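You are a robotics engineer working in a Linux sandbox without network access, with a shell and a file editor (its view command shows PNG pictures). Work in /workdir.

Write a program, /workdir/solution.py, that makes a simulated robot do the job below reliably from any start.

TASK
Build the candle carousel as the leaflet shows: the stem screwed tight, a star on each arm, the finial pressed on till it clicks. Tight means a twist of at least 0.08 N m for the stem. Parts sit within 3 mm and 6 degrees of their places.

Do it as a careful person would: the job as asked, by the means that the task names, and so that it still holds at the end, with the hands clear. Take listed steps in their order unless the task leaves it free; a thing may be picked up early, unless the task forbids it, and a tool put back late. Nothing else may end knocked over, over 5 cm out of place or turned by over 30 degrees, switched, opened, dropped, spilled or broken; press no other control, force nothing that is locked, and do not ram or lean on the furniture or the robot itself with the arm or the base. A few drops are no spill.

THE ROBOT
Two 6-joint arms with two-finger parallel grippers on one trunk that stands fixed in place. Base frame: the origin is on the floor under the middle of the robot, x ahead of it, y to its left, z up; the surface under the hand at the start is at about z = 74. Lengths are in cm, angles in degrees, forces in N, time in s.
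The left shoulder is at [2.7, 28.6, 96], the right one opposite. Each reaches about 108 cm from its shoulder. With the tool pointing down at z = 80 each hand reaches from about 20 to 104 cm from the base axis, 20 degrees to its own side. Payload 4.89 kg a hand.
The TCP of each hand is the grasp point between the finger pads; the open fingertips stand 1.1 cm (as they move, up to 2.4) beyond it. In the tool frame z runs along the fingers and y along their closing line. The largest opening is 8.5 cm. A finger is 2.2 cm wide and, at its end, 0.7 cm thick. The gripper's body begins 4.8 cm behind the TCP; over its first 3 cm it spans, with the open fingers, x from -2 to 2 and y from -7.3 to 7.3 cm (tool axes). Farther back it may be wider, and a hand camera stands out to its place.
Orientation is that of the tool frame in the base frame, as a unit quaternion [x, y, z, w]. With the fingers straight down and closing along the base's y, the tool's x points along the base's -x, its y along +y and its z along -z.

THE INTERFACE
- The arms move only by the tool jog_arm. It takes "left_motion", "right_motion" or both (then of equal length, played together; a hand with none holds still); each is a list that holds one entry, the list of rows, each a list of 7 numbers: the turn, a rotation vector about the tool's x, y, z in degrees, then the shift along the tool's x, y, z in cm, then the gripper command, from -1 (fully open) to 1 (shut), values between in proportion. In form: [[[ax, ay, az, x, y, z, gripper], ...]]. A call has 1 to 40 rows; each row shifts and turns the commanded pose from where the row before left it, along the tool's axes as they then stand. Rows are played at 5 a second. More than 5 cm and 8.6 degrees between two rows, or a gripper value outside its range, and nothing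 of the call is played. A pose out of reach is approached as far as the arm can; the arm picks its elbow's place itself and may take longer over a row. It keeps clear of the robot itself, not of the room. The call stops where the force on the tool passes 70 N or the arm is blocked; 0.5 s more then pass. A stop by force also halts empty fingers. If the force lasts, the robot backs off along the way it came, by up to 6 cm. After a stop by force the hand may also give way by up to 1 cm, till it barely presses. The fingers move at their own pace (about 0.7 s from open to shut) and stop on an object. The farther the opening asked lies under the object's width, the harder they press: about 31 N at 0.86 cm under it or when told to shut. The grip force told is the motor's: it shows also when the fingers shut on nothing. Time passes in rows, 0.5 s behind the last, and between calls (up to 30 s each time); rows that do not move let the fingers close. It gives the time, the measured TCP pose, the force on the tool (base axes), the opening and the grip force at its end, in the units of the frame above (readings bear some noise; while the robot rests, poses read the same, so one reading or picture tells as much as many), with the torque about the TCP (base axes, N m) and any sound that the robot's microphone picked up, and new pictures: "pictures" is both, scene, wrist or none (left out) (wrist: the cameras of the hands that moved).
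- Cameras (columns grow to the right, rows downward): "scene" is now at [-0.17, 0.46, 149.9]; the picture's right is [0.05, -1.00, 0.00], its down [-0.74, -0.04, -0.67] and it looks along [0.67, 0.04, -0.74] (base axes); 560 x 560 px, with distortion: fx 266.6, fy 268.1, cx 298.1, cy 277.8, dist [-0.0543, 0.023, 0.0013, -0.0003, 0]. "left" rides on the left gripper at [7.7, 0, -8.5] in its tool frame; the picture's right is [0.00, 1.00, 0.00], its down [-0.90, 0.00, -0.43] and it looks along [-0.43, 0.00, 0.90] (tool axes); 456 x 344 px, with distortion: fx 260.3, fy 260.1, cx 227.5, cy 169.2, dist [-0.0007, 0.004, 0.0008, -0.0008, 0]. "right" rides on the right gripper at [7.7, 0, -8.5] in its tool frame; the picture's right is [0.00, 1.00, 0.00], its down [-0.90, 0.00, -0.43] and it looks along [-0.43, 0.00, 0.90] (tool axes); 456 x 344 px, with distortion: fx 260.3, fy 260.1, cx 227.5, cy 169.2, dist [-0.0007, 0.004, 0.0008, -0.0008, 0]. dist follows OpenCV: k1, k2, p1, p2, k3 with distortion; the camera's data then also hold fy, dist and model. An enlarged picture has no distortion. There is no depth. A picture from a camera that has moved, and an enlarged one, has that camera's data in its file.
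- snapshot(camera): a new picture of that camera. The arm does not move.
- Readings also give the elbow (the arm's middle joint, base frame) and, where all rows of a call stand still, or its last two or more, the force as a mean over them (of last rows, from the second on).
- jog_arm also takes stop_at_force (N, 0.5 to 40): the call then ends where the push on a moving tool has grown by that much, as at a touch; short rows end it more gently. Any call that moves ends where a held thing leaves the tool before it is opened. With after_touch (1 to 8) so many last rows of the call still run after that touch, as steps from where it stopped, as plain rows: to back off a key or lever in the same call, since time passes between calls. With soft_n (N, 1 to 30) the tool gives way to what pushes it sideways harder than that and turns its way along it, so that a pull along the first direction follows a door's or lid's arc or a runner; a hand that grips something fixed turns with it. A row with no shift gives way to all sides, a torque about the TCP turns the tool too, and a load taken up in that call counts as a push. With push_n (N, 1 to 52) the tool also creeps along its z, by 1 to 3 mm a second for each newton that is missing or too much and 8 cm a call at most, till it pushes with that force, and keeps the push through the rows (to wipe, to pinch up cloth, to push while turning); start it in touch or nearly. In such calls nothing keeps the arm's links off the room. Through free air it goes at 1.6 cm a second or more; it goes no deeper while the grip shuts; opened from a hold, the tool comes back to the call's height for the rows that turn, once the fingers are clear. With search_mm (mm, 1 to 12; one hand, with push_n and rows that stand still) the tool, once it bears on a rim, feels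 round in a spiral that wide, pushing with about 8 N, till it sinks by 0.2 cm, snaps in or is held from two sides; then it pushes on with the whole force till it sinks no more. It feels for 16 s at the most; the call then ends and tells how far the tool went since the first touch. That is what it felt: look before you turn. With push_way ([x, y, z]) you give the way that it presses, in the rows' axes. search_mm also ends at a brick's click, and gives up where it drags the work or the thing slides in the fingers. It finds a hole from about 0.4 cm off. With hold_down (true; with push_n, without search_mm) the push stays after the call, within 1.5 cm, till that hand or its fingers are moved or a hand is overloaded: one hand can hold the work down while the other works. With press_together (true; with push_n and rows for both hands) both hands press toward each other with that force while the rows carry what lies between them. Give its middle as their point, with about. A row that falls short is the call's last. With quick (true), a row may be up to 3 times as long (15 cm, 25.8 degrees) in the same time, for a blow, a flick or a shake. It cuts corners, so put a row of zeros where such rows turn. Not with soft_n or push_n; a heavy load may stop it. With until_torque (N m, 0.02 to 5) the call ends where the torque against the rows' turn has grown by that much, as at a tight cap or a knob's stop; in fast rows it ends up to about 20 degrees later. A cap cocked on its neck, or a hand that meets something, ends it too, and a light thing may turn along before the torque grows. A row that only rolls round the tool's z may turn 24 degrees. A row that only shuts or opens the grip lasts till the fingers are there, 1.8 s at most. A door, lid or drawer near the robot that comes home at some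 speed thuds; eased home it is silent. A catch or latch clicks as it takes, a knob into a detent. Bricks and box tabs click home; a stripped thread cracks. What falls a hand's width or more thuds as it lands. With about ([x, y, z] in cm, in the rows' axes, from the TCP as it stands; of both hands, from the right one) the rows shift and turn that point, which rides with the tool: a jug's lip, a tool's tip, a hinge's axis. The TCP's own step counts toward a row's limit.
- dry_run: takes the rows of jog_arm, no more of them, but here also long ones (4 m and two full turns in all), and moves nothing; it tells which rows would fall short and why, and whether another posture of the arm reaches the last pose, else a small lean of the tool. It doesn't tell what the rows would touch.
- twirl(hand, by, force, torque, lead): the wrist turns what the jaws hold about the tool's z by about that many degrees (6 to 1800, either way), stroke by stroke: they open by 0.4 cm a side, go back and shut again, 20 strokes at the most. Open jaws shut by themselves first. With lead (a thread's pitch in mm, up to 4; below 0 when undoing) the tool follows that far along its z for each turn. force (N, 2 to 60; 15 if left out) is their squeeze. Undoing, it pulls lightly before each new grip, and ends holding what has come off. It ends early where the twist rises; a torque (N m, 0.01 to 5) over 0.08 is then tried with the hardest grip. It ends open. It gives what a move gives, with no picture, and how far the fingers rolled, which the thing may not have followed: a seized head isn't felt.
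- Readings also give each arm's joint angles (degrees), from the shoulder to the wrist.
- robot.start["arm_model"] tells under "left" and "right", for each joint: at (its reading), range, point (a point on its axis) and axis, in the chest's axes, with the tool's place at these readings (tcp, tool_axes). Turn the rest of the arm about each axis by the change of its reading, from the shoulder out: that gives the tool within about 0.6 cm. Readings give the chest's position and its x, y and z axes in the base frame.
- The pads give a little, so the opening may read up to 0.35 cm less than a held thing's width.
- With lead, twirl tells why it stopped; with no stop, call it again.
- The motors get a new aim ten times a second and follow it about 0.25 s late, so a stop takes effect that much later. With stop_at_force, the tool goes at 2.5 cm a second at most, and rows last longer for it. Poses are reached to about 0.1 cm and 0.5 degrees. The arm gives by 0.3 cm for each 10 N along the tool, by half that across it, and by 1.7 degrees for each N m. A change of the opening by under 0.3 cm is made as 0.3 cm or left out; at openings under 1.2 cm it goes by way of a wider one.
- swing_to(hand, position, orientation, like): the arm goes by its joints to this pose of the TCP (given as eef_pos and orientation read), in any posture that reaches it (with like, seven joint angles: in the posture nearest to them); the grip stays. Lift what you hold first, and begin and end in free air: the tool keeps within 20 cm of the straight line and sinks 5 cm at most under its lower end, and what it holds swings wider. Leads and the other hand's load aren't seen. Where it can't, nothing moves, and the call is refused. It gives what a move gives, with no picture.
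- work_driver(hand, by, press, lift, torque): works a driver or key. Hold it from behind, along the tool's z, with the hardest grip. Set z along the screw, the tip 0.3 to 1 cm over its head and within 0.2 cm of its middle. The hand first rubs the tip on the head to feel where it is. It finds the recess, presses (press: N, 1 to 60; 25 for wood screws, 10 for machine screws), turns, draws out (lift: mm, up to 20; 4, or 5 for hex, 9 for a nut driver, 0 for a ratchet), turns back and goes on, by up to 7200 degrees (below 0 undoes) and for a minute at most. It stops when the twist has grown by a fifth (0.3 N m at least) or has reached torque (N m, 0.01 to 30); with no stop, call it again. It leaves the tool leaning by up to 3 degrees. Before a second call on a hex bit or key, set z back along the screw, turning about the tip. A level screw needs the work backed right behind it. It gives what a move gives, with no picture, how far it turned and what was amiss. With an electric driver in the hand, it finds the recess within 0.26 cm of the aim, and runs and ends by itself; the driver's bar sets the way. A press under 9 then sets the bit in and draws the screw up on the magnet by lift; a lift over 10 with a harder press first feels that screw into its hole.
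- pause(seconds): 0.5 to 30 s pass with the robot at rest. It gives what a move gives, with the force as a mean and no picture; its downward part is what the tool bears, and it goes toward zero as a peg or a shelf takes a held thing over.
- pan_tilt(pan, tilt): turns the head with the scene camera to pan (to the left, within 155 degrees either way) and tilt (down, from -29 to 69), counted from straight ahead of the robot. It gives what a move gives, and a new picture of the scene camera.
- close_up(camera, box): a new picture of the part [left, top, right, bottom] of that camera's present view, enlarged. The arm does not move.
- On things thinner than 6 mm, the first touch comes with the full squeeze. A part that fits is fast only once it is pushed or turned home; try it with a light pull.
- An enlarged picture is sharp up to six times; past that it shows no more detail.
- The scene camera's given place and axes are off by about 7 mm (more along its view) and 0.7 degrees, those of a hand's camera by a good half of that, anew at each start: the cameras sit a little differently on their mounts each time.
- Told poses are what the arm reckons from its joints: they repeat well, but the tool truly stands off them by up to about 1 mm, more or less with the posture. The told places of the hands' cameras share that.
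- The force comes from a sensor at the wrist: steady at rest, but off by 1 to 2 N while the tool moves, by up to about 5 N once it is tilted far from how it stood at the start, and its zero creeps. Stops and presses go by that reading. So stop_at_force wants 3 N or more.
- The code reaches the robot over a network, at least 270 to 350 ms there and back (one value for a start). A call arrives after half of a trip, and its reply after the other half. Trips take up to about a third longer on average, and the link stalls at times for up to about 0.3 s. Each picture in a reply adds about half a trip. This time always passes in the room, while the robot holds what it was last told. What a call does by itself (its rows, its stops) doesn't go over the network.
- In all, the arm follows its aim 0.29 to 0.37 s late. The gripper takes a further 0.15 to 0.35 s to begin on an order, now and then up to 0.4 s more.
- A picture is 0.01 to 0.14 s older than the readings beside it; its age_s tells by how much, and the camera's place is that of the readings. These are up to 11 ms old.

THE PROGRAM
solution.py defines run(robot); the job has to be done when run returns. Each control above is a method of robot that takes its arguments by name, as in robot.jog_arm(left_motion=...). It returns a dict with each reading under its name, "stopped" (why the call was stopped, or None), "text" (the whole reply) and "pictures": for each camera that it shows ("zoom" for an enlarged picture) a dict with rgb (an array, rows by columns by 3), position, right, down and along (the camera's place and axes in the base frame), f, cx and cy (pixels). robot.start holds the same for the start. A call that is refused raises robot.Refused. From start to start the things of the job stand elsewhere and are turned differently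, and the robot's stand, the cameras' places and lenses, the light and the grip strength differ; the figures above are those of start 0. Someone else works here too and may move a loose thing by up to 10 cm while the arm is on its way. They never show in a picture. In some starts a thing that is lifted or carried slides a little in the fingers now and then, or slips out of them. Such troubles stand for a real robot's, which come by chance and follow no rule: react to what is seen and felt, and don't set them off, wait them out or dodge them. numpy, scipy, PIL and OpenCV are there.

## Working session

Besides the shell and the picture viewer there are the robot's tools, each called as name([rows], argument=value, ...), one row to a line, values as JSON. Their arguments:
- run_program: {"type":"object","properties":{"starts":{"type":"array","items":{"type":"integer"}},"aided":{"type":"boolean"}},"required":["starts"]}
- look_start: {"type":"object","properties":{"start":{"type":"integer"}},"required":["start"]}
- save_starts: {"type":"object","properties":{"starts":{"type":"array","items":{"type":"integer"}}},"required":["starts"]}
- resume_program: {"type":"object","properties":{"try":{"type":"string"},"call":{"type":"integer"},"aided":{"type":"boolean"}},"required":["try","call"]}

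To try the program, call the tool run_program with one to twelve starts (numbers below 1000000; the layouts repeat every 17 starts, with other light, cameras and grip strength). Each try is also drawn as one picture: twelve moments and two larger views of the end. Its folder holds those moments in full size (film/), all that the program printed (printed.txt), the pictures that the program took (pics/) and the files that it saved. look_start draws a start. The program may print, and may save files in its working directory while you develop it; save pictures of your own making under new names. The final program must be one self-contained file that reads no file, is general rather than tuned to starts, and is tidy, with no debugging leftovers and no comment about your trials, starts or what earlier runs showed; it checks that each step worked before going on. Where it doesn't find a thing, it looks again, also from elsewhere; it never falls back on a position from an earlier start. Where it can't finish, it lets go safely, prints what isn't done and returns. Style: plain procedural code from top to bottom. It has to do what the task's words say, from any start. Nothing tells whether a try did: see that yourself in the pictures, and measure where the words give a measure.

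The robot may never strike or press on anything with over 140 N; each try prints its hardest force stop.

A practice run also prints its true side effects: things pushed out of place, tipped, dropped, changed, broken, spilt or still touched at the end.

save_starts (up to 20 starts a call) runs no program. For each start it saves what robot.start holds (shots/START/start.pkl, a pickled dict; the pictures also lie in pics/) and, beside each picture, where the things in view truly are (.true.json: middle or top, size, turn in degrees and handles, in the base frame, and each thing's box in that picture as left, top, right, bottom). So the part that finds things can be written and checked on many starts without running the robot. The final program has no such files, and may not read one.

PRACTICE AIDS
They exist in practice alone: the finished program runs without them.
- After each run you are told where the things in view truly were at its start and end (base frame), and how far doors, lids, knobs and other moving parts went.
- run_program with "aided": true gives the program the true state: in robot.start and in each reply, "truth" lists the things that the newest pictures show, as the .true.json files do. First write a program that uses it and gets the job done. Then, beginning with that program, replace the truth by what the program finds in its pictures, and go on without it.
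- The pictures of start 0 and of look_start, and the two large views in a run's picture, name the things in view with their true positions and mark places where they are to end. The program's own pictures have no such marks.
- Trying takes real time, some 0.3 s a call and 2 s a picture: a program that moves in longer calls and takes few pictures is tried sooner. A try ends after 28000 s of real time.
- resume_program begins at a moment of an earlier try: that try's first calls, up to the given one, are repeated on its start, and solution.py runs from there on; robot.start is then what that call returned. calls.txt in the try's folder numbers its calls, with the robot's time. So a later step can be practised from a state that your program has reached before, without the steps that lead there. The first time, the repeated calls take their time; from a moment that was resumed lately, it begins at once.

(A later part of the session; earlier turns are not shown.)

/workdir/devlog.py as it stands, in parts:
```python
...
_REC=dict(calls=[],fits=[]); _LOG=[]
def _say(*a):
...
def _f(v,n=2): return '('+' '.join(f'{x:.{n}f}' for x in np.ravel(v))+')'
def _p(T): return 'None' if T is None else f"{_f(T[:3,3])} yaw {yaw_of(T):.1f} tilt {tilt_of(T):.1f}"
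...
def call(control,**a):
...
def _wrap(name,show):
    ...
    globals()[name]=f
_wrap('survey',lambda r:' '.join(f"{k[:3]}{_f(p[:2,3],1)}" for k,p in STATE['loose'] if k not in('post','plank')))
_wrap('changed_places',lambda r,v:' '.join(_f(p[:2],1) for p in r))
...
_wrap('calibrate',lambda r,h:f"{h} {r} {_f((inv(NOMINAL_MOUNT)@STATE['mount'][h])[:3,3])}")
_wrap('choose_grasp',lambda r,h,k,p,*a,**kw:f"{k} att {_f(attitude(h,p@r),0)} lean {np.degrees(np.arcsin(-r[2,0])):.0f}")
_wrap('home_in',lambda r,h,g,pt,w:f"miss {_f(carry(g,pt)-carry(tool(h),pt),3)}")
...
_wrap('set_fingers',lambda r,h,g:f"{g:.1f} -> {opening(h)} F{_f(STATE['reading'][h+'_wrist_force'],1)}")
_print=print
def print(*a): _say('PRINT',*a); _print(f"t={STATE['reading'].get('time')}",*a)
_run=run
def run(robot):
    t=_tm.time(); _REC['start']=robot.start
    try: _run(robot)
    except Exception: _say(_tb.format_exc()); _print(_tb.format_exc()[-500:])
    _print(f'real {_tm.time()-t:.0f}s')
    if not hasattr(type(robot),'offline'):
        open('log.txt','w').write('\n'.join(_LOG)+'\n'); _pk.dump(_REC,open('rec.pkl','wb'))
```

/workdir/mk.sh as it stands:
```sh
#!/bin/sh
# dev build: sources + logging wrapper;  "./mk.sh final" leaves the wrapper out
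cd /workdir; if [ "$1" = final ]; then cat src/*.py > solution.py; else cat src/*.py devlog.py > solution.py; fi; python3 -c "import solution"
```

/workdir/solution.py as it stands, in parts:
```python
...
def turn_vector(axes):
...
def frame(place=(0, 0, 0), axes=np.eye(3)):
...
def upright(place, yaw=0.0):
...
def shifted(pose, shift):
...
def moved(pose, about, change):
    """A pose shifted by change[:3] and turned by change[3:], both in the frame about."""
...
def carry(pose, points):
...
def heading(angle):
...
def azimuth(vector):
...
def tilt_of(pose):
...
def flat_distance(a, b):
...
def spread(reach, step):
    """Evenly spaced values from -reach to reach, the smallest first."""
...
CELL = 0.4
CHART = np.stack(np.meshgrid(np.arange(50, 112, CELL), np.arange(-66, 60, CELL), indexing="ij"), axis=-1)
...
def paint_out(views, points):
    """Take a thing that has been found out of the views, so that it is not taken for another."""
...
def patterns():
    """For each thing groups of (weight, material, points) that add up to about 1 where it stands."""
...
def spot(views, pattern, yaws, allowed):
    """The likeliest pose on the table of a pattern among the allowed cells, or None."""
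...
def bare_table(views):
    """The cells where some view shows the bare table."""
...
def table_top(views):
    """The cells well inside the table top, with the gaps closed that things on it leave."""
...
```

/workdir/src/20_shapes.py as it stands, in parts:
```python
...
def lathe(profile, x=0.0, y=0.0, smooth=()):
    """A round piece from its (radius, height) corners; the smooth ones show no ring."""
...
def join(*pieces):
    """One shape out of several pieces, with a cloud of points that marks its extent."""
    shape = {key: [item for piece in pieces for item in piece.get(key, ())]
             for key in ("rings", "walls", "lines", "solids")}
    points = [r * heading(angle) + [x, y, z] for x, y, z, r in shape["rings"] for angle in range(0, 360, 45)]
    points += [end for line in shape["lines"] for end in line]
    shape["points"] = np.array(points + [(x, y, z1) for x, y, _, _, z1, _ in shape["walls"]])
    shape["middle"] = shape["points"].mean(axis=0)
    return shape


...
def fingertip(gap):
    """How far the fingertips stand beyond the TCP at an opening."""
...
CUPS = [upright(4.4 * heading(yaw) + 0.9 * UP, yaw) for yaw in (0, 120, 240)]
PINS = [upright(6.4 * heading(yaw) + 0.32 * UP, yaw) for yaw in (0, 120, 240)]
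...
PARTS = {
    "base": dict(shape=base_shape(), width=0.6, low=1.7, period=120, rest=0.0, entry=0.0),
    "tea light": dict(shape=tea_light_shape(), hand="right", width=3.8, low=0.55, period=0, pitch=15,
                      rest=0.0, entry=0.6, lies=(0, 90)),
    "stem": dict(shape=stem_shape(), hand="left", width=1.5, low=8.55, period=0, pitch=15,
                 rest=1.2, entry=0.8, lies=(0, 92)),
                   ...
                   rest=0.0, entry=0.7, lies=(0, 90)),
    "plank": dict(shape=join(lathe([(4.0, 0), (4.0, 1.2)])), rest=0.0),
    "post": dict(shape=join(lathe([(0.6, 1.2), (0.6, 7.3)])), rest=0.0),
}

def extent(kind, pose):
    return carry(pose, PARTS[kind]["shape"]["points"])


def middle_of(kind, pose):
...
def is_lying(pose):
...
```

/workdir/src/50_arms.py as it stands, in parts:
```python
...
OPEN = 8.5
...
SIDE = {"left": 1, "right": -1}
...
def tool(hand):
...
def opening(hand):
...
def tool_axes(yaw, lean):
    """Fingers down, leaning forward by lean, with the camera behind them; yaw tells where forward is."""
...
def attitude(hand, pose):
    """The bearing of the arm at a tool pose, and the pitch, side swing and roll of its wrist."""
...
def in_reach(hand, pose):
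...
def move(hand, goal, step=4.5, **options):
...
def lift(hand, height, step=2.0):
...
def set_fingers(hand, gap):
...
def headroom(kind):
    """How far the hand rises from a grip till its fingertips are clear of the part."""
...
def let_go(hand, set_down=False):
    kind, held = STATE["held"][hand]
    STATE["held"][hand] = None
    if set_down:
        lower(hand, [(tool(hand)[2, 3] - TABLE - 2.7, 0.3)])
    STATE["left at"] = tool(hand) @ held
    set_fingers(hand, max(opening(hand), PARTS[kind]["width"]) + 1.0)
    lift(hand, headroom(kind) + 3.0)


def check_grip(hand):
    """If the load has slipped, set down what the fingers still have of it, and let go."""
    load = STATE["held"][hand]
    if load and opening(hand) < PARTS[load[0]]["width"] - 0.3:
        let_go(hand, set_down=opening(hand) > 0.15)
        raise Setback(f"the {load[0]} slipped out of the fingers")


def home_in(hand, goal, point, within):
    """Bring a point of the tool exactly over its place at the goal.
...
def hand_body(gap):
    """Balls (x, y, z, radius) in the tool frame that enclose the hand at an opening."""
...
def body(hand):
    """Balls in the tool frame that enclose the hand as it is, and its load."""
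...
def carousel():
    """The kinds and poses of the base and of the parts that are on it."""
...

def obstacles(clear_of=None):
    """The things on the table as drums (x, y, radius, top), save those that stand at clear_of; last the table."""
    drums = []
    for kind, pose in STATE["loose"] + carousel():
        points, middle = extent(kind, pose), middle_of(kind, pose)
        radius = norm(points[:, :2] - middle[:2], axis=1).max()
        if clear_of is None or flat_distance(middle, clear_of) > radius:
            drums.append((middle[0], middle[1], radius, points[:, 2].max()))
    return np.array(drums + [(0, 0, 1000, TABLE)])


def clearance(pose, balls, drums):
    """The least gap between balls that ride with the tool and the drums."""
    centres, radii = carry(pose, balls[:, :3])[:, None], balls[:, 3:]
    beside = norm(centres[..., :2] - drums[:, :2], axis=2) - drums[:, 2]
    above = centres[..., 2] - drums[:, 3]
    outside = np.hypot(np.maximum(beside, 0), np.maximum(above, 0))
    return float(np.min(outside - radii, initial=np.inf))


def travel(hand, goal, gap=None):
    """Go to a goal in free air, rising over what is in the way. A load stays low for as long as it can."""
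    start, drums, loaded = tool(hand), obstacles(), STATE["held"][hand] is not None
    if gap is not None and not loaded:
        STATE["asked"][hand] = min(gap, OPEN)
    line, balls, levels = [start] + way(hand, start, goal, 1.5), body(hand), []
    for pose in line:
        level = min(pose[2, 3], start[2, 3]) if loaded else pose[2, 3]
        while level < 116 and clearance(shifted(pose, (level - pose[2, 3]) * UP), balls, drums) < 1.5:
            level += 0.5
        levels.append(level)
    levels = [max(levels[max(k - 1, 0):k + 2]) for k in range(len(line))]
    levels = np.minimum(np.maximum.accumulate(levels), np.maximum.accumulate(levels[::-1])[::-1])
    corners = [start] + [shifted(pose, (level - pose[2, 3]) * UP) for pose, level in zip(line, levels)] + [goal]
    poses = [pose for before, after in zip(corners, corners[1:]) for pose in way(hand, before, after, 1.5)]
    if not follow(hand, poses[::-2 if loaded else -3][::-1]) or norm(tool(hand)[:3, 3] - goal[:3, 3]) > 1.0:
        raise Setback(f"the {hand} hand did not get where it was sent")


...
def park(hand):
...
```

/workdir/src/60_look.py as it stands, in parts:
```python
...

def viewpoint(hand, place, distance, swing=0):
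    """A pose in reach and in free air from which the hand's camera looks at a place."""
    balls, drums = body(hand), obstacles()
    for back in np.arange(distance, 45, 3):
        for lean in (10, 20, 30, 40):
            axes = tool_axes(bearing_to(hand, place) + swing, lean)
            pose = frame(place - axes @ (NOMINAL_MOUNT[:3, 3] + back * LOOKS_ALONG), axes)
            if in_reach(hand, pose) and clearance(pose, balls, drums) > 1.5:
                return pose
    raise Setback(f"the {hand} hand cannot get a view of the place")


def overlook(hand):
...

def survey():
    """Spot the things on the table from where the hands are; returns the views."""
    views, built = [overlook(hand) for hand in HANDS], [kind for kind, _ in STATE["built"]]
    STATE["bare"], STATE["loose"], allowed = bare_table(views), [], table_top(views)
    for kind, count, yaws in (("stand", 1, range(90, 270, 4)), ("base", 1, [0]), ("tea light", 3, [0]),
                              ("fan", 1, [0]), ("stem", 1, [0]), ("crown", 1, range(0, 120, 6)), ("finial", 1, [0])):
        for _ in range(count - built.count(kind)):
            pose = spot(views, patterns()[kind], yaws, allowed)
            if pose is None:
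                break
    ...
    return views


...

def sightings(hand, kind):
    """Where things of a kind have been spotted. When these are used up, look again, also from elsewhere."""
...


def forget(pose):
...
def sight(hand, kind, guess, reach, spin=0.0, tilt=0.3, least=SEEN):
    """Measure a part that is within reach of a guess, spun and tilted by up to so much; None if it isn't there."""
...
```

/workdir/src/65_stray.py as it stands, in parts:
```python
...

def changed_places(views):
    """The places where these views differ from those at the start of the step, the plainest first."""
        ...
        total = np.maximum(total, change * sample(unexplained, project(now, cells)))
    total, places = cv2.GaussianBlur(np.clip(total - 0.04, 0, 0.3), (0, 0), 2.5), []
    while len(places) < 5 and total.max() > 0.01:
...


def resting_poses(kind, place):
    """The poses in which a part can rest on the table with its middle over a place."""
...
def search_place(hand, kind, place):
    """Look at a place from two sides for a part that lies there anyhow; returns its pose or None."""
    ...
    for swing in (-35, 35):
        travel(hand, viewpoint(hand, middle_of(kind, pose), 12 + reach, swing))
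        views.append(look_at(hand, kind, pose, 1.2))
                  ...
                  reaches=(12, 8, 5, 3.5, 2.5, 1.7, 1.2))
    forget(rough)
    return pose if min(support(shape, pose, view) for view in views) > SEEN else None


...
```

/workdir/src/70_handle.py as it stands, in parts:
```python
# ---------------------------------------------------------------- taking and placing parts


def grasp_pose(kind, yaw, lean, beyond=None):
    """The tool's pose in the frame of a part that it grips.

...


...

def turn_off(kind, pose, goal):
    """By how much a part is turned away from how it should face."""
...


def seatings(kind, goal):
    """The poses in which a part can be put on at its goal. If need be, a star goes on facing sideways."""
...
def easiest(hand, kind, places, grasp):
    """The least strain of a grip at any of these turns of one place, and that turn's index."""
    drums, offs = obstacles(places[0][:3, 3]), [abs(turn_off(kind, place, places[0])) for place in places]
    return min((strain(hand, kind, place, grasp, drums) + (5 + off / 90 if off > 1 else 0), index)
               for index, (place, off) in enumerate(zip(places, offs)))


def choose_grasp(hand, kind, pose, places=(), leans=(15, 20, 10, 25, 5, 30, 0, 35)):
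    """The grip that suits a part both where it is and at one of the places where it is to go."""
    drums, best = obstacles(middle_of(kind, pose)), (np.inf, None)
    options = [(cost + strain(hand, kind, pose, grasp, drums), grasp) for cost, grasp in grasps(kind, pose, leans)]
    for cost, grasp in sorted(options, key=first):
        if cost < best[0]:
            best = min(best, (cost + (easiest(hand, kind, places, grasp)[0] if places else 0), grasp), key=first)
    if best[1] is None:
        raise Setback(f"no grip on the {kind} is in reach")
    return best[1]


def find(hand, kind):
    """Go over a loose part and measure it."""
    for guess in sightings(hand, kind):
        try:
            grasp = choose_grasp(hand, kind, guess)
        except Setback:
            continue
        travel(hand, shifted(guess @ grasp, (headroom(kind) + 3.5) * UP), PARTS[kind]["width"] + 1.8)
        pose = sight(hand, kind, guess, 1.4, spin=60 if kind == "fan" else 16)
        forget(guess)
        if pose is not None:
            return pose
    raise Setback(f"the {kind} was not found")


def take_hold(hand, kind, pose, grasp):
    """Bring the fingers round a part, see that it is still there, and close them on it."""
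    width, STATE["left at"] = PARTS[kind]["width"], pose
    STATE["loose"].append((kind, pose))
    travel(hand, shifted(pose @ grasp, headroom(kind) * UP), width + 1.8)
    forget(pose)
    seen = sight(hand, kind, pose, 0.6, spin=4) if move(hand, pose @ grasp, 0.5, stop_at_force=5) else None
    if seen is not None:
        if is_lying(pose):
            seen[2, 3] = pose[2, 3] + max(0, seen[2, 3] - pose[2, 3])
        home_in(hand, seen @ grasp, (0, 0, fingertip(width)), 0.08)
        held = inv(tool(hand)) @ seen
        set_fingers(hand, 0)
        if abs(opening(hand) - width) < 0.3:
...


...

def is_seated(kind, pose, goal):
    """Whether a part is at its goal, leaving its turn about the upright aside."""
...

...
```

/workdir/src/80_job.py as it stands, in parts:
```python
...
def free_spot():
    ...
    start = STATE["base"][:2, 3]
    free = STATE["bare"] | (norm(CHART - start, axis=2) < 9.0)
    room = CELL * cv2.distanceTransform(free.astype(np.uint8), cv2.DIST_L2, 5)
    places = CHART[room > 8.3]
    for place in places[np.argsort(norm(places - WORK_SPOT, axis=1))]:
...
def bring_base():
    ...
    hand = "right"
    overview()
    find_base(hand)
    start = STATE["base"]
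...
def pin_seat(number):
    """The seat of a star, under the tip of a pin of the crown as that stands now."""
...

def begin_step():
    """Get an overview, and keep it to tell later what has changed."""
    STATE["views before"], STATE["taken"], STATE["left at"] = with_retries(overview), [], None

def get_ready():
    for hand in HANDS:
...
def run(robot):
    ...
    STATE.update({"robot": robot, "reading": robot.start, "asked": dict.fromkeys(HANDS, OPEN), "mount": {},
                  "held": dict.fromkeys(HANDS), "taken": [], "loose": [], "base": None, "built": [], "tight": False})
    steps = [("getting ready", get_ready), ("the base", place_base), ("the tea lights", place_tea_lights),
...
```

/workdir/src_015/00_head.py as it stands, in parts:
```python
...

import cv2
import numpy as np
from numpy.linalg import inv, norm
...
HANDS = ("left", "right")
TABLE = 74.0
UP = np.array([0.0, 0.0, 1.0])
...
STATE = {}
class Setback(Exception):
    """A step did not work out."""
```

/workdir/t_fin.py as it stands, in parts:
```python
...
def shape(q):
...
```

View /workdir/runs/016_start6/film.png

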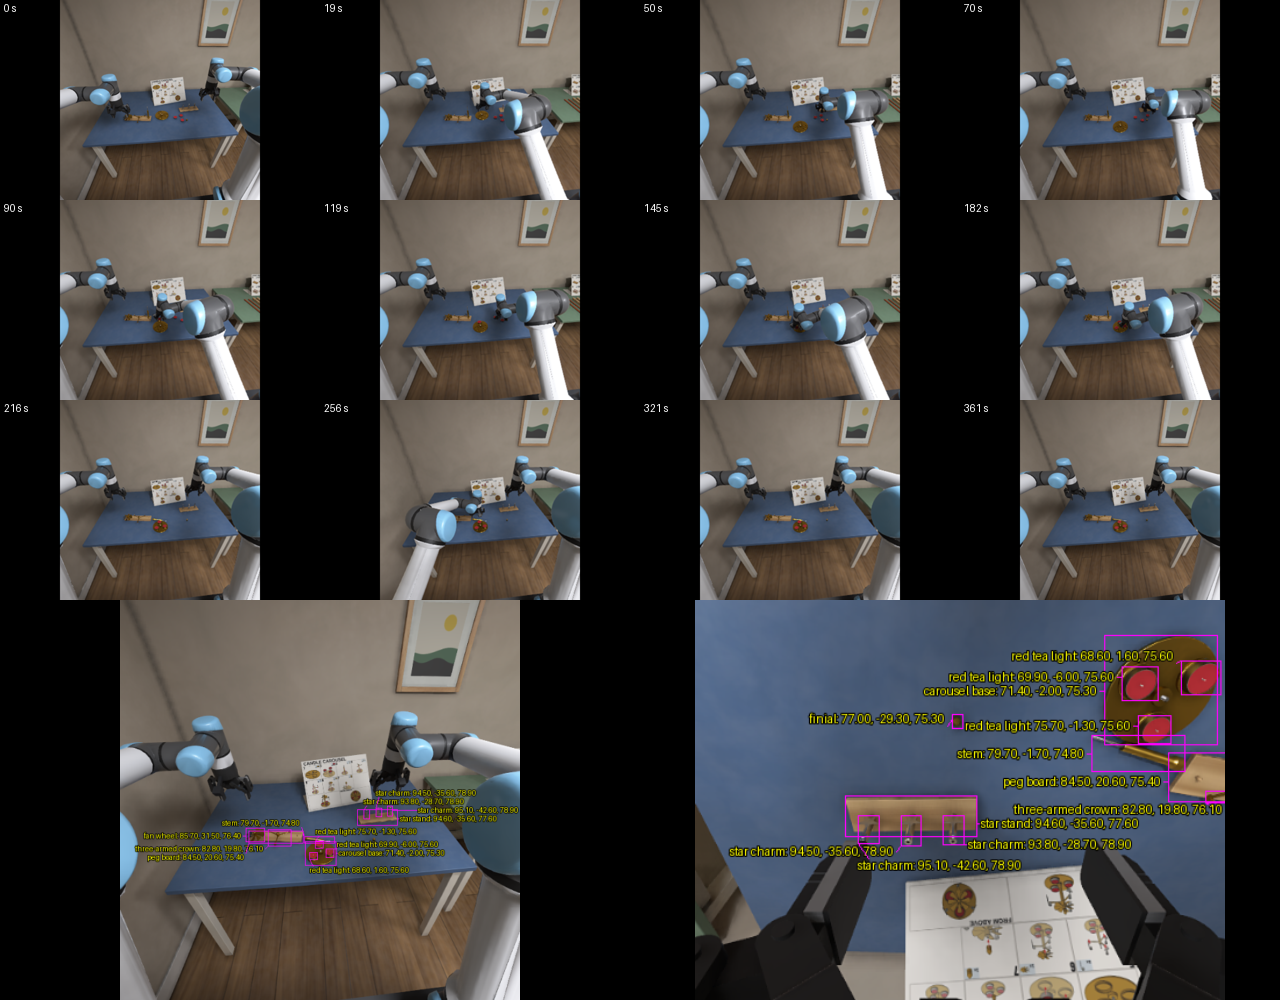

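```bash
cd /workdir && python3 - <<'E'
import pickle
r=pickle.load(open('runs/016_start6/rec.pkl','rb'))
seen=set()
for c,a,rep in r['calls']:
    for t in rep.get('truth') or []:
        if t['name'] not in seen: seen.add(t['name']); print({k:v for k,v in t.items() if k not in('box','boxes')})
E
python3 - <<'E'
import os; os.chdir('/workdir')
p='src/20_shapes.py'; s=open(p).read()
s=s.replace('''    shape["points"] = np.array(points + [(x, y, z1) for x, y, _, _, z1, _ in shape["walls"]])
''','''    points += [(x, y, z) for x, y, z0, _, z1, _ in shape["walls"] for z in np.arange(z1, z0, -1.5)]
    shape["points"] = np.array(points)
''')
s=s.replace('''    "plank": dict(shape=join(lathe([(4.0, 0), (4.0, 1.2)])), rest=0.0),
''','''    "board": dict(shape=join(lathe([(2.0, 0), (2.0, 1.2)])), rest=0.0),
''')
s=s.replace('''def extent(''','''def board(pose, length):
    """A board that runs along the y of a pose, as two rows of small round pieces."""
    return [("board", pose @ frame((x, y, 0))) for x in (-1.7, 1.7) for y in np.linspace(-1, 1, 11) * (length / 2 - 1.6)]


def extent(''')
open(p,'w').write(s)

p='src/50_arms.py'; s=open(p).read()
a=s.index('def obstacles('); b=s.index('def clearance(')
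s=s[:a]+'''def obstacles(clear_of=None):
    """The things on the table as drums (x, y, radius, top), save those that stand at clear_of; last the table."""
    drums = []
    for kind, pose in STATE["loose"] + STATE["peg board"] + carousel():
        if kind in ("base", "board"):
            for x, y, _, radius, _, top in PARTS[kind]["shape"]["solids"]:
                drums.append((*carry(pose, (x, y, 0))[:2], radius, pose[2, 3] + top))
        else:
            points, middle = extent(kind, pose), middle_of(kind, pose)
            drums.append((*middle[:2], norm(points[:, :2] - middle[:2], axis=1).max(), points[:, 2].max()))
    drums = [drum for drum in drums if clear_of is None or flat_distance(drum, clear_of) > drum[2]]
    return np.array(drums + [(0, 0, 1000, TABLE)])


'''+s[b:]
s=s.replace("poses[::-2 if loaded else -3][::-1]","poses if loaded else poses[::-3][::-1]")
s=s.replace('''    set_fingers(hand, max(opening(hand), PARTS[kind]["width"]) + 1.0)''','''    set_fingers(hand, STATE["gripped"][hand] + 1.0)''')
s=s.replace('''opening(hand) < PARTS[load[0]]["width"] - 0.3:''','''opening(hand) < STATE["gripped"][hand] - 0.3:''')
open(p,'w').write(s)

p='src/60_look.py'; s=open(p).read()
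a=s.index('def survey('); b=s.index('def sightings(')
s=s[:a]+'''def survey(views):
    """Spot the things on the table in the views of both hands."""
    built, allowed = [kind for kind, _ in STATE["built"]], table_top(views)
    STATE["loose"] = []
    for kind, count, yaws in (("stand", 1, range(90, 270, 4)), ("base", 1, [0]), ("tea light", 3, [0]),
                              ("fan", 1, [0]), ("stem", 1, [0]), ("crown", 1, range(0, 120, 6)), ("finial", 1, [0])):
        for _ in range(count - built.count(kind)):
            pose = spot(views, patterns()[kind], yaws, allowed)
            if pose is None:
                break
            found = [(kind, pose)] if kind != "stand" else board(pose, 22) + [
                (name, pose @ frame((0, y, 0))) for name in ("post", "star") for y in (7, 0, -7)]
            for name, place in found:
                STATE["loose"].append((name, shifted(place, PARTS[name]["rest"] * UP)))
                paint_out(views, extent(*STATE["loose"][-1]))
            for name, place in carousel() if kind == "base" else ():
                paint_out(views, extent(name, place) + pose[:3, 3] - STATE["base"][:3, 3])
    ends = [pose[:3, 3] for kind, pose in STATE["loose"] if kind in ("stem", "fan")]
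    if len(ends) == 2 and abs(flat_distance(*ends) - 22) < 2:
        STATE["peg board"] = board(upright([*np.mean(ends, axis=0)[:2], TABLE], azimuth(ends[1] - ends[0]) + 90), 27)


def overview():
    """Park both hands and take their views of the table."""
    for hand in HANDS:
        park(hand)
    return [overlook(hand) for hand in HANDS]


def begin_step():
    """Survey the table, and keep the views to tell later what has changed."""
    STATE["views before"], STATE["taken"], STATE["left at"] = overview(), [], None
    survey(STATE["views before"])


'''+s[b:]
s=s.replace('''            survey()
        yield''','''            survey([overlook(either) for either in HANDS])
        yield''')
open(p,'w').write(s)

p='src/65_stray.py'; s=open(p).read()
s=s.replace("cv2.GaussianBlur(np.clip(total - 0.04, 0, 0.3), (0, 0), 2.5), []","cv2.GaussianBlur(np.clip(total - 0.04, 0, 0.3), (0, 0), 2.5) * (cells[..., 0] < 103), []")
open(p,'w').write(s)

p='src/70_handle.py'; s=open(p).read()
a=s.index('def grasp_pose('); b=s.index('def turn_off(')
s=s[:a]+'''def grip_pose(width, low, yaw, lean, beyond=None):
    """The tool's pose when it grips the z axis of a frame, with the pads' lowest corner at the height low.

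    The pads are centred on that axis, or end at the distance beyond past it."""
    sine, cosine = abs(np.sin(np.radians(lean))), np.cos(np.radians(lean))
    ahead = 1.2 * sine * cosine if beyond is None else beyond - 0.6 + 0.6 * sine - 0.5 * cosine
    tip = np.sign(lean) * ahead * heading(yaw) + (low + 0.6 - 0.6 * cosine + 0.7 * sine) * UP
    axes = tool_axes(yaw, lean)
    return frame(tip - fingertip(width) * axes[:, 2], axes)


def grasps(kind, pose, leans):
    """The grips on a part in its own frame, each with a cost. One that lies is taken from its top's side."""
    width, low = PARTS[kind]["width"], PARTS[kind]["low"]
    if not is_lying(pose):
        yaws = range(160, 201, 10) if kind == "star" else range(0, 360, 15)
        return [(rank / 4, grip_pose(width, low, yaw, lean)) for rank, lean in enumerate(leans) for yaw in yaws]
    downward = azimuth(-pose[2, :3])
    return [(abs(lean - 55) / 20 - beyond, grip_pose(width, low, downward + 90 - 90 * side, side * lean, beyond))
            for lean in range(25, 81, 5) for side in (1, -1) for beyond in (0.8, 0.65, 0.5, 0.35)]


def surroundings(kind, pose):
    """The obstacles round a part, and last the level that it rests on."""
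    drums = obstacles(middle_of(kind, pose))
    if is_lying(pose):
        drums[-1, 3] = max(TABLE, extent(kind, pose)[:, 2].min() - 0.05)
    return drums


def strain(hand, grip, width, rise, drums):
    """How awkward a tool pose is; infinite if the hand has no room there, or no reach to rise from it."""
    if not (in_reach(hand, grip) and in_reach(hand, shifted(grip, rise * UP))):
        return np.inf
    room = clearance(grip, hand_body(width + SPARE), drums[:-1])
    if room < 0.05 or clearance(grip, hand_body(width), drums[-1:]) < 0.1:
        return np.inf
    return abs(attitude(hand, grip)[3]) / 90 + 2 * max(0, 1.5 - room)


def part_strain(hand, kind, grip, drums):
    return strain(hand, grip, PARTS[kind]["width"], max(headroom(kind), PARTS[kind]["entry"]) + 3.5, drums)


'''+s[b:]
s=s.replace("# ---------------------------------------------------------------- taking and placing parts\n","# ---------------------------------------------------------------- taking and placing parts\n\nSPARE = 1.5\n")
s=s.replace("strain(hand, kind, place, grasp, drums) + (5","part_strain(hand, kind, place @ grasp, drums) + (5")
a=s.index('def choose_grasp('); b=s.index('def is_seated(')
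s=s[:a]+'''def choose_grasp(hand, kind, pose, places=(), leans=(15, 20, 10, 25, 5, 30, 0, 35)):
    """The grip that suits a part both where it is and at one of the places where it is to go, or None."""
    drums, best = surroundings(kind, pose), (np.inf, None)
    options = [(cost + part_strain(hand, kind, pose @ grasp, drums), grasp) for cost, grasp in grasps(kind, pose, leans)]
    for cost, grasp in sorted(options, key=first):
        if cost < best[0]:
            best = min(best, (cost + (easiest(hand, kind, places, grasp)[0] if places else 0), grasp), key=first)
    return best[1]


def find(hand, kind):
    """Go over a loose part and measure it."""
    for guess in sightings(hand, kind):
        grasp = choose_grasp(hand, kind, guess)
        if grasp is not None:
            travel(hand, shifted(guess @ grasp, (headroom(kind) + 3.5) * UP), PARTS[kind]["width"] + SPARE)
            pose = sight(hand, kind, guess, 1.4, spin=60 if kind == "fan" else 16)
            forget(guess)
            if pose is not None:
                return pose
    raise Setback(f"the {kind} was not found")


def take_hold(hand, kind, pose, grasp, width=None):
    """Bring the fingers round a part, see that it is still there, and close them on it."""
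    width, STATE["left at"] = width or PARTS[kind]["width"], pose
    if grasp is None:
        raise Setback(f"no grip on the {kind} is in reach")
    travel(hand, shifted(pose @ grasp, headroom(kind) * UP), width + SPARE, also=[(kind, pose)])
    seen = sight(hand, kind, pose, 0.6, spin=4) if move(hand, pose @ grasp, 0.5, stop_at_force=5) else None
    if seen is not None:
        if is_lying(pose):
            seen[2, 3] = max(seen[2, 3], pose[2, 3] - 0.05)
        home_in(hand, seen @ grasp, (0, 0, fingertip(width)), 0.08)
        held = inv(tool(hand)) @ seen
        set_fingers(hand, 0)
        if abs(opening(hand) - width) < 0.3:
            STATE["held"][hand], STATE["gripped"][hand] = (kind, held), opening(hand)
            return
        set_fingers(hand, width + SPARE)
    lift(hand, headroom(kind) + 2)
    raise Setback(f"the {kind} was not where the fingers came down")


def any_grip(hand, kind, pose):
    """The easiest grip from above on a lying part, across or along it, and the width that it spans."""
    levels, drums = PARTS[kind]["shape"]["points"][:, 2], surroundings(kind, pose)
    spans = [(level, 0, PARTS[kind]["width"]) for level in (np.arange(3, 9.5) if kind == "stem" else [0.8])]
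    spans += [((levels.min() + levels.max()) / 2, 90, np.ptp(levels))] if np.ptp(levels) < 6.5 else []
    options = [(np.inf, None, None)]
    for level, yaw, width in spans:
        spot_on_floor = upright([*carry(pose, level * UP)[:2], drums[-1, 3]], azimuth(pose[:3, 2]) + yaw)
        for flip, lean, aside in product((0, 180), spread(45, 15), spread(0.7, 0.7)):
            grip = spot_on_floor @ frame((aside, 0, 0)) @ grip_pose(width, 0.2, flip, lean)
            cost = strain(hand, grip, width, 5, drums) + abs(lean) / 45 + abs(aside) + yaw / 45
            options.append((cost, inv(pose) @ grip, width))
    return min(options, key=first)[1:]


def lay_out(hand, kind, pose, goal):
    """Move a part that lies awkwardly to a free place, turned so that it can be taken; returns that place."""
    grasp, width = any_grip(hand, kind, pose)
    middle, drums = middle_of(kind, pose), obstacles()
    balls, drop = np.pad(PARTS[kind]["shape"]["points"], ((0, 0), (0, 1))), TABLE - extent(kind, pose)[:, 2].min()
    places = CHART[::5, ::5][table_room()[::5, ::5] > 5]
    for place, yaw in product(sorted(places, key=lambda xy: flat_distance(xy, (70, 22 * SIDE[hand])))[:60], spread(180, 45)):
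        there = moved(pose, frame(middle), [*(place - middle[:2]), drop, 0, 0, yaw])
        if (grasp is None or clearance(there, balls, drums[:-1]) > 3 and in_reach(hand, there @ grasp)
                and choose_grasp(hand, kind, there, seatings(kind, goal)) is not None):
            take_hold(hand, kind, pose, grasp, width)
            travel(hand, shifted(there @ grasp, 1.6 * UP))
            let_go(hand, set_down=True)
            return middle_of(kind, there)
    raise Setback(f"there is no room to lay out the {kind}")


def pick_up(hand, kind, pose, goal):
    """Take a part with a grip that suits its goal, and draw it off what it rests on."""
    if is_lying(pose) and choose_grasp(hand, kind, pose, seatings(kind, goal)) is None:
        pose = search_place(hand, kind, lay_out(hand, kind, pose, goal))
        if pose is None:
            raise Setback(f"the {kind} did not stay where it was laid")
    take_hold(hand, kind, pose, choose_grasp(hand, kind, pose, seatings(kind, goal)))
    STATE["taken"].append((kind, pose))
    height = extent(kind, pose)[:, 2].min() - TABLE
    lift(hand, 1.7 if height < 0.6 else 2.6 if height < 6 else PARTS[kind]["entry"] + 1, 0.6)
    if kind == "star" and not is_lying(pose):
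        move(hand, shifted(tool(hand), 3 * pose[:3, 0]), 1.5)


'''+s[b:]
open(p,'w').write(s)

p='src/50_arms.py'; s=open(p).read()
s=s.replace("def obstacles(clear_of=None):","def obstacles(clear_of=None, also=()):")
s=s.replace('''STATE["loose"] + STATE["peg board"] + carousel():''','''[*STATE["loose"], *STATE["peg board"], *carousel(), *also]:''')
s=s.replace("def travel(hand, goal, gap=None):","def travel(hand, goal, gap=None, also=()):")
s=s.replace("tool(hand), obstacles(), STATE[\"held\"][hand] is not None","tool(hand), obstacles(also=also), STATE[\"held\"][hand] is not None")
open(p,'w').write(s)

p='src/65_stray.py'; s=open(p).read()
s=s.replace('''    STATE["loose"].append((kind, pose))
    views, rough = [], pose
''','''    views = []
''').replace("    forget(rough)\n","")
s=s.replace("12 + reach, swing))","12 + reach, swing, also=[(kind, pose)]), also=[(kind, pose)])")
s=s.replace('''def changed_places(''','''def table_room(also_free=False):
    """For each cell how far the bare table reached all round it at the start of the step."""
    free = bare_table(STATE["views before"]) | also_free
    return CELL * cv2.distanceTransform(free.astype(np.uint8), cv2.DIST_L2, 5)


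def changed_places(''')
open(p,'w').write(s)
p='src/60_look.py'; s=open(p).read()
s=s.replace("def viewpoint(hand, place, distance, swing=0):","def viewpoint(hand, place, distance, swing=0, also=()):").replace("balls, drums = body(hand), obstacles()","balls, drums = body(hand), obstacles(also=also)")
open(p,'w').write(s)

p='src/80_job.py'; s=open(p).read()
s=s.replace('''    free = STATE["bare"] | (norm(CHART - start, axis=2) < 9.0)
    room = CELL * cv2.distanceTransform(free.astype(np.uint8), cv2.DIST_L2, 5)
''','''    room = table_room(also_free=norm(CHART - start, axis=2) < 9.0)
''')
s=s.replace("    overview()\n    find_base","    begin_step()\n    find_base")
a=s.index('def begin_step('); b=s.index('def get_ready(')
s=s[:a]+s[b:]
s=s.replace('''"held": dict.fromkeys(HANDS), "taken": [], "loose": [], "base": None, "built": [], "tight": False})''','''"held": dict.fromkeys(HANDS), "gripped": {}, "taken": [], "loose": [], "peg board": [],
                  "base": None, "built": [], "tight": False})''')
open(p,'w').write(s)
p='src/00_head.py'; s=open(p).read()
s=s.replace("import cv2\n","from itertools import product\n\nimport cv2\n")
open(p,'w').write(s)

s=open('devlog.py').read()
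s=s.replace("_wrap('survey',lambda r:","_wrap('survey',lambda r,v:").replace("('post','plank')","('post','board')")
s=s.replace("""f"{k} att {_f(attitude(h,p@r),0)} lean {np.degrees(np.arcsin(-r[2,0])):.0f}")""","""f"{k} none" if r is None else f"{k} att {_f(attitude(h,p@r),0)} lean {np.degrees(np.arcsin(-r[2,0])):.0f}")
_wrap('any_grip',lambda r,h,k,p:'none' if r[0] is None else f"{k} att {_f(attitude(h,p@r[0]),0)} w {r[1]:.1f} at {_f(r[0][:3,3])}")
_wrap('lay_out',lambda r,*a:_f(r))""")
s=s.replace("_print=print\n","""_DROP=dict(%s); _RNG=None; _ARM=[False]
_pick=pick_up
def pick_up(hand,kind,pose,goal):
    _pick(hand,kind,pose,goal)
    _ARM[0]=not is_lying(pose) and abs(pose[2,3]-TABLE-PARTS[kind]['rest'])<0.4 and _DROP.get(kind,0)>0 and _RNG.random()<0.75
_follow=follow
def follow(hand,poses,**o):
    if _ARM[0] and STATE['held'][hand] and _sys._getframe(1).f_code.co_name=='travel':
        _ARM[0]=False; kind=STATE['held'][hand][0]; _DROP[kind]-=1
        k=int(_RNG.integers(1,max(2,min(len(poses)-4,16)))); P=poses[:k+3]; w=STATE['gripped'][hand]
        steps=[inv(a)@b for a,b in zip([tool(hand)]+P,P+P[-1:]*4)]
        rows=[[*map(float,turn_vector(s[:3,:3])),*map(float,s[:3,3]),1.0 if i<k-1 or i>k+3 else 1-2*(w+0.5)/OPEN] for i,s in enumerate(steps)]
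        call('jog_arm',**{hand+'_motion':[rows]}); set_fingers(hand,0); _say('FORCED DROP',kind,k,_p(tool(hand)))
        check_grip(hand); return False
    return _follow(hand,poses,**o)
_print=print
""")
s=s.replace("    t=_tm.time(); _REC['start']=robot.start\n","    global _RNG\n    t=_tm.time(); _REC['start']=robot.start; _RNG=np.random.default_rng(int(abs(robot.start['left_eef_pos'][0]*robot.start['right_eef_pos'][1])*100)+int(_tm.time())//600)\n")
open('devlog.py','w').write(s)
open('mk.sh','w').write('''#!/bin/sh
# dev build: sources + logging wrapper;  "./mk.sh final" leaves the wrapper out; "./mk.sh drop 'star=2,stem=1'" forces drops
cd /workdir; if [ "$1" = final ]; then cat src/*.py > solution.py; else (cat src/*.py; sed "s/_DROP=dict(%s)/_DROP=dict($2)/" devlog.py) > solution.py; fi; python3 -c "import solution"
''')
E
./mk.sh drop "star=2,stem=1,finial=1,crown=1,fan=1,**{'tea light':1}"; grep -n "_DROP=" solution.py; python3 -m pyflakes solution.py | head
cat > t_grasp.py <<'E'
from ld import *
rng=np.random.default_rng(0)
for kind in ('star','stem','finial','tea light'):
    hand=PARTS[kind]['hand']; n=0; bad=[]; lay=0; T=0
    for i in range(150):
        base=upright([71,-2,74],rng.uniform(0,120))
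        built=[('tea light',c) for c in CUPS] if kind!='tea light' else []
        if kind in('star','finial'): built+=[('stem',frame(1.6*UP)),('crown',upright(11.6*UP,60))]
        if kind=='finial': built+=[('fan',frame(13.4*UP))]+[('star',upright(11.6*UP,60)@p) for p in PINS]
        st=upright([94,-30,74],180)
        STATE.update({'base':base,'built':built,'loose':board(st,22)+[('post',st@frame((0,y,0))) for y in(-7,0,7)],'peg board':board(upright([86,21,74],0),27)})
        goal={'star':lambda:pin_seat(rng.integers(3)),'stem':lambda:base@frame(1.9*UP),'finial':lambda:base@frame(16*UP),'tea light':lambda:base@CUPS[rng.integers(3)]}[kind]()
        place=np.array([rng.uniform(62,92),SIDE[hand]*rng.uniform(-3,30),74.8])
        P=[p for p in resting_poses(kind,place) if is_lying(p)]; pose=P[rng.integers(len(P))]
        pts=np.pad(PARTS[kind]['shape']['points'],((0,0),(0,1)))
        if clearance(pose,pts,obstacles()[:-1])<0.02 or clearance(pose,np.array([[0,0,z,.7] for z in range(0,10 if kind=='stem' else 2)]),obstacles()[:-1])<0: continue
        n+=1; t=time.time()
        if choose_grasp(hand,kind,pose,seatings(kind,goal)) is None:
            lay+=1
            if any_grip(hand,kind,pose)[0] is None: bad.append((place[:2].round().tolist(),round(azimuth(pose[:3,2])),round(tilt_of(pose))))
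        T=max(T,time.time()-t)
    print(kind,n,'lay',lay,'bad',len(bad),bad,f'{T:.1f}s')
E
python3 t_grasp.py
```

```text
{'name': 'carousel base', 'centre': [87.1, -4.4, 75.3], 'size': [14.2, 14.2, 2.7], 'yaw': -65.0, 'tilt': 0, 'foot_top_z': [74.0, 76.7]}
{'name': 'red tea light', 'centre': [81.9, -18.1, 74.7], 'size': [3.8, 3.8, 1.5], 'yaw': -161.0, 'tilt': 0, 'foot_top_z': [74.0, 75.5]}
{'name': 'three-armed crown', 'centre': [82.8, 19.8, 76.1], 'size': [12.3, 10.8, 1.8], 'yaw': -96.0, 'tilt': 0, 'foot_top_z': [75.2, 77.0]}
{'name': 'star charm', 'centre': [93.8, -28.7, 78.9], 'size': [1.6, 3.4, 5.6], 'yaw': -175.0, 'tilt': 0, 'foot_top_z': [76.1, 81.7]}
{'name': 'fan wheel', 'centre': [85.7, 31.5, 76.4], 'size': [9.6, 9.6, 2.4], 'yaw': -96.0, 'tilt': 0, 'foot_top_z': [75.2, 77.6]}
{'name': 'stem', 'centre': [83.3, 9.6, 82.7], 'size': [2.2, 2.2, 15.1], 'yaw': 174.0, 'tilt': 0, 'foot_top_z': [75.2, 90.3]}
{'name': 'finial', 'centre': [77.0, -29.3, 75.3], 'size': [1.5, 1.5, 2.6], 'yaw': 168.0, 'tilt': 0, 'foot_top_z': [74.0, 76.6]}
{'name': 'peg board', 'centre': [84.5, 20.6, 75.4], 'size': [27.0, 7.0, 2.8], 'yaw': -96.0, 'tilt': 0, 'foot_top_z': [74.0, 76.8]}
{'name': 'star stand', 'centre': [94.6, -35.6, 77.6], 'size': [22.0, 7.0, 7.3], 'yaw': -85.0, 'tilt': 0, 'foot_top_z': [74.0, 81.3]}
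{'name': 'leaflet', 'centre': [118.3, -14.8, 87.3], 'size': [42.0, 19.3, 26.5], 'yaw': -78.0, 'tilt': 0, 'foot_top_z': [74.0, 100.5]}
1536:_DROP=dict(star=2,stem=1,finial=1,crown=1,fan=1,**{'tea light':1}); _RNG=None; _ARM=[False]
star 107 lay 25 bad 1 [([76.0, -10.0], 75, 90)] 0.9s
stem 68 lay 9 bad 2 [([91.0, 14.0], 90, 92), ([79.0, -1.0], -70, 92)] 0.3s
finial 109 lay 28 bad 6 [([78.0, 3.0], -100, 90), ([80.0, 2.0], -60, 90), ([79.0, 2.0], 125, 90), ([80.0, -2.0], -60, 90), ([89.0, -2.0], 25, 90), ([81.0, 3.0], -95, 90)] 0.2s
tea light 121 lay 15 bad 0 [] 0.6s
python3.13: No module named pyflakes
```

```bash
cd /workdir && ls && wc -l src/* && cat mk.sh && cat devlog.py
```

```text
P0.pkl
P1.pkl
P2.pkl
P3.pkl
P4.pkl
cal1.pkl
cal1.py
d2.py
d3.py
d4.py
d5.py
d6.py
d7.py
dev_survey.py
devlog.py
dims.py
dv.py
ld.py
lib0.py
lib1.py
mk.sh
mont.py
old
pics
rec12.pkl
runs
shots
show.py
solution.py
src
src_015
start0
t_bias.py
t_chg.py
t_fin.py
t_foot.py
t_free.py
t_grasp.py
t_hop.py
t_kin.py
t_load.py
t_scores.py
t_survey.py
t_truth.py
v
   26 src/00_head.py
   73 src/10_geom.py
  139 src/20_shapes.py
  190 src/30_edges.py
   98 src/40_colour.py
  230 src/50_arms.py
  216 src/60_look.py
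   77 src/65_stray.py
  244 src/70_handle.py
  201 src/80_job.py
 1494 total
#!/bin/sh
# dev build: sources + logging wrapper;  "./mk.sh final" leaves the wrapper out; "./mk.sh drop 'star=2,stem=1'" forces drops
cd /workdir; if [ "$1" = final ]; then cat src/*.py > solution.py; else (cat src/*.py; sed "s/_DROP=dict(%s)/_DROP=dict($2)/" devlog.py) > solution.py; fi; python3 -c "import solution"


# ======== development wrapper
import pickle as _pk, time as _tm, traceback as _tb, sys as _sys
_REC=dict(calls=[],fits=[]); _LOG=[]
def _say(*a):
    _LOG.append(f"[{len(_REC['calls'])}|{STATE['reading'].get('time')}] "+' '.join(str(x) for x in a))
def _f(v,n=2): return '('+' '.join(f'{x:.{n}f}' for x in np.ravel(v))+')'
def _p(T): return 'None' if T is None else f"{_f(T[:3,3])} yaw {yaw_of(T):.1f} tilt {tilt_of(T):.1f}"
_call=call
def call(control,**a):
    r=_call(control,**a)
    _REC['calls'].append((control,a,r))
    ex=[l[:200] for l in r['text'].split('\n') if not l.startswith(('left_','right_','chest','head','time','left joints','right joints','taken','stopped in row'))]
    if control in('twirl','pause') or (control=='jog_arm' and (r['stopped'] or ex)):
        h=a.get('hand') or ('left' if 'left_motion' in a else 'right')
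        _say('   ',control,h[0],_f(r[h+'_eef_pos']),'F',_f(r[h+'_wrist_force'],1),'gap',r[h+'_finger_gap'],(r['stopped'] or '')[:90],ex or '')
    return r
_match=match
def match(shape,view,guesses,reach,slack,about=None,tries=3):
    t=_tm.time(); pose,score=_match(shape,view,guesses,reach,slack,about,tries)
    kind=next((k for k,p in PARTS.items() if p['shape'] is shape),'pads')
    _REC['fits'].append(dict(call=len(_REC['calls']),kind=kind,camera=view['camera'],boxes=view['boxes'],screens=view['screens'],guess=guesses[0],pose=pose,score=score,by=_sys._getframe(1).f_code.co_name))
    d=inv(guesses[0])@pose
    _say('  ',_sys._getframe(1).f_code.co_name,kind,f'{score:.2f}',_p(pose),'d',_f(pose[:3,3]-guesses[0][:3,3]),_f(turn_vector(d[:3,:3]),1),f'{_tm.time()-t:.1f}s')
    return pose,score
def _wrap(name,show):
    f0=globals()[name]
    def f(*a,**k):
        r=f0(*a,**k); _say(name,show(r,*a,**k)); return r
    globals()[name]=f
_wrap('survey',lambda r,v:' '.join(f"{k[:3]}{_f(p[:2,3],1)}" for k,p in STATE['loose'] if k not in('post','board')))
_wrap('changed_places',lambda r,v:' '.join(_f(p[:2],1) for p in r))
_wrap('search_place',lambda r,h,k,p:_p(r))
_wrap('calibrate',lambda r,h:f"{h} {r} {_f((inv(NOMINAL_MOUNT)@STATE['mount'][h])[:3,3])}")
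_wrap('choose_grasp',lambda r,h,k,p,*a,**kw:f"{k} none" if r is None else f"{k} att {_f(attitude(h,p@r),0)} lean {np.degrees(np.arcsin(-r[2,0])):.0f}")
_wrap('any_grip',lambda r,h,k,p:'none' if r[0] is None else f"{k} att {_f(attitude(h,p@r[0]),0)} w {r[1]:.1f} at {_f(r[0][:3,3])}")
_wrap('lay_out',lambda r,*a:_f(r))
_wrap('home_in',lambda r,h,g,pt,w:f"miss {_f(carry(g,pt)-carry(tool(h),pt),3)}")
_wrap('is_seated',lambda r,k,p,g:f"{k} {r} d {_f(p[:3,3]-g[:3,3])} tilt {tilt_of(p):.1f} dyaw {wrap(yaw_of(p)-yaw_of(g)):.1f}")
_wrap('set_fingers',lambda r,h,g:f"{g:.1f} -> {opening(h)} F{_f(STATE['reading'][h+'_wrist_force'],1)}")
_DROP=dict(%s); _RNG=None; _ARM=[False]
_pick=pick_up
def pick_up(hand,kind,pose,goal):
    _pick(hand,kind,pose,goal)
    _ARM[0]=not is_lying(pose) and abs(pose[2,3]-TABLE-PARTS[kind]['rest'])<0.4 and _DROP.get(kind,0)>0 and _RNG.random()<0.75
_follow=follow
def follow(hand,poses,**o):
    if _ARM[0] and STATE['held'][hand] and _sys._getframe(1).f_code.co_name=='travel':
        _ARM[0]=False; kind=STATE['held'][hand][0]; _DROP[kind]-=1
        k=int(_RNG.integers(1,max(2,min(len(poses)-4,16)))); P=poses[:k+3]; w=STATE['gripped'][hand]
        steps=[inv(a)@b for a,b in zip([tool(hand)]+P,P+P[-1:]*4)]
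        rows=[[*map(float,turn_vector(s[:3,:3])),*map(float,s[:3,3]),1.0 if i<k-1 or i>k+3 else 1-2*(w+0.5)/OPEN] for i,s in enumerate(steps)]
        call('jog_arm',**{hand+'_motion':[rows]}); set_fingers(hand,0); _say('FORCED DROP',kind,k,_p(tool(hand)))
        check_grip(hand); return False
    return _follow(hand,poses,**o)
_print=print
def print(*a): _say('PRINT',*a); _print(f"t={STATE['reading'].get('time')}",*a)
_run=run
def run(robot):
    global _RNG
    t=_tm.time(); _REC['start']=robot.start; _RNG=np.random.default_rng(int(abs(robot.start['left_eef_pos'][0]*robot.start['right_eef_pos'][1])*100)+int(_tm.time())//600)
    try: _run(robot)
    except Exception: _say(_tb.format_exc()); _print(_tb.format_exc()[-500:])
    _print(f'real {_tm.time()-t:.0f}s')
    if not hasattr(type(robot),'offline'):
        open('log.txt','w').write('\n'.join(_LOG)+'\n'); _pk.dump(_REC,open('rec.pkl','wb'))
```

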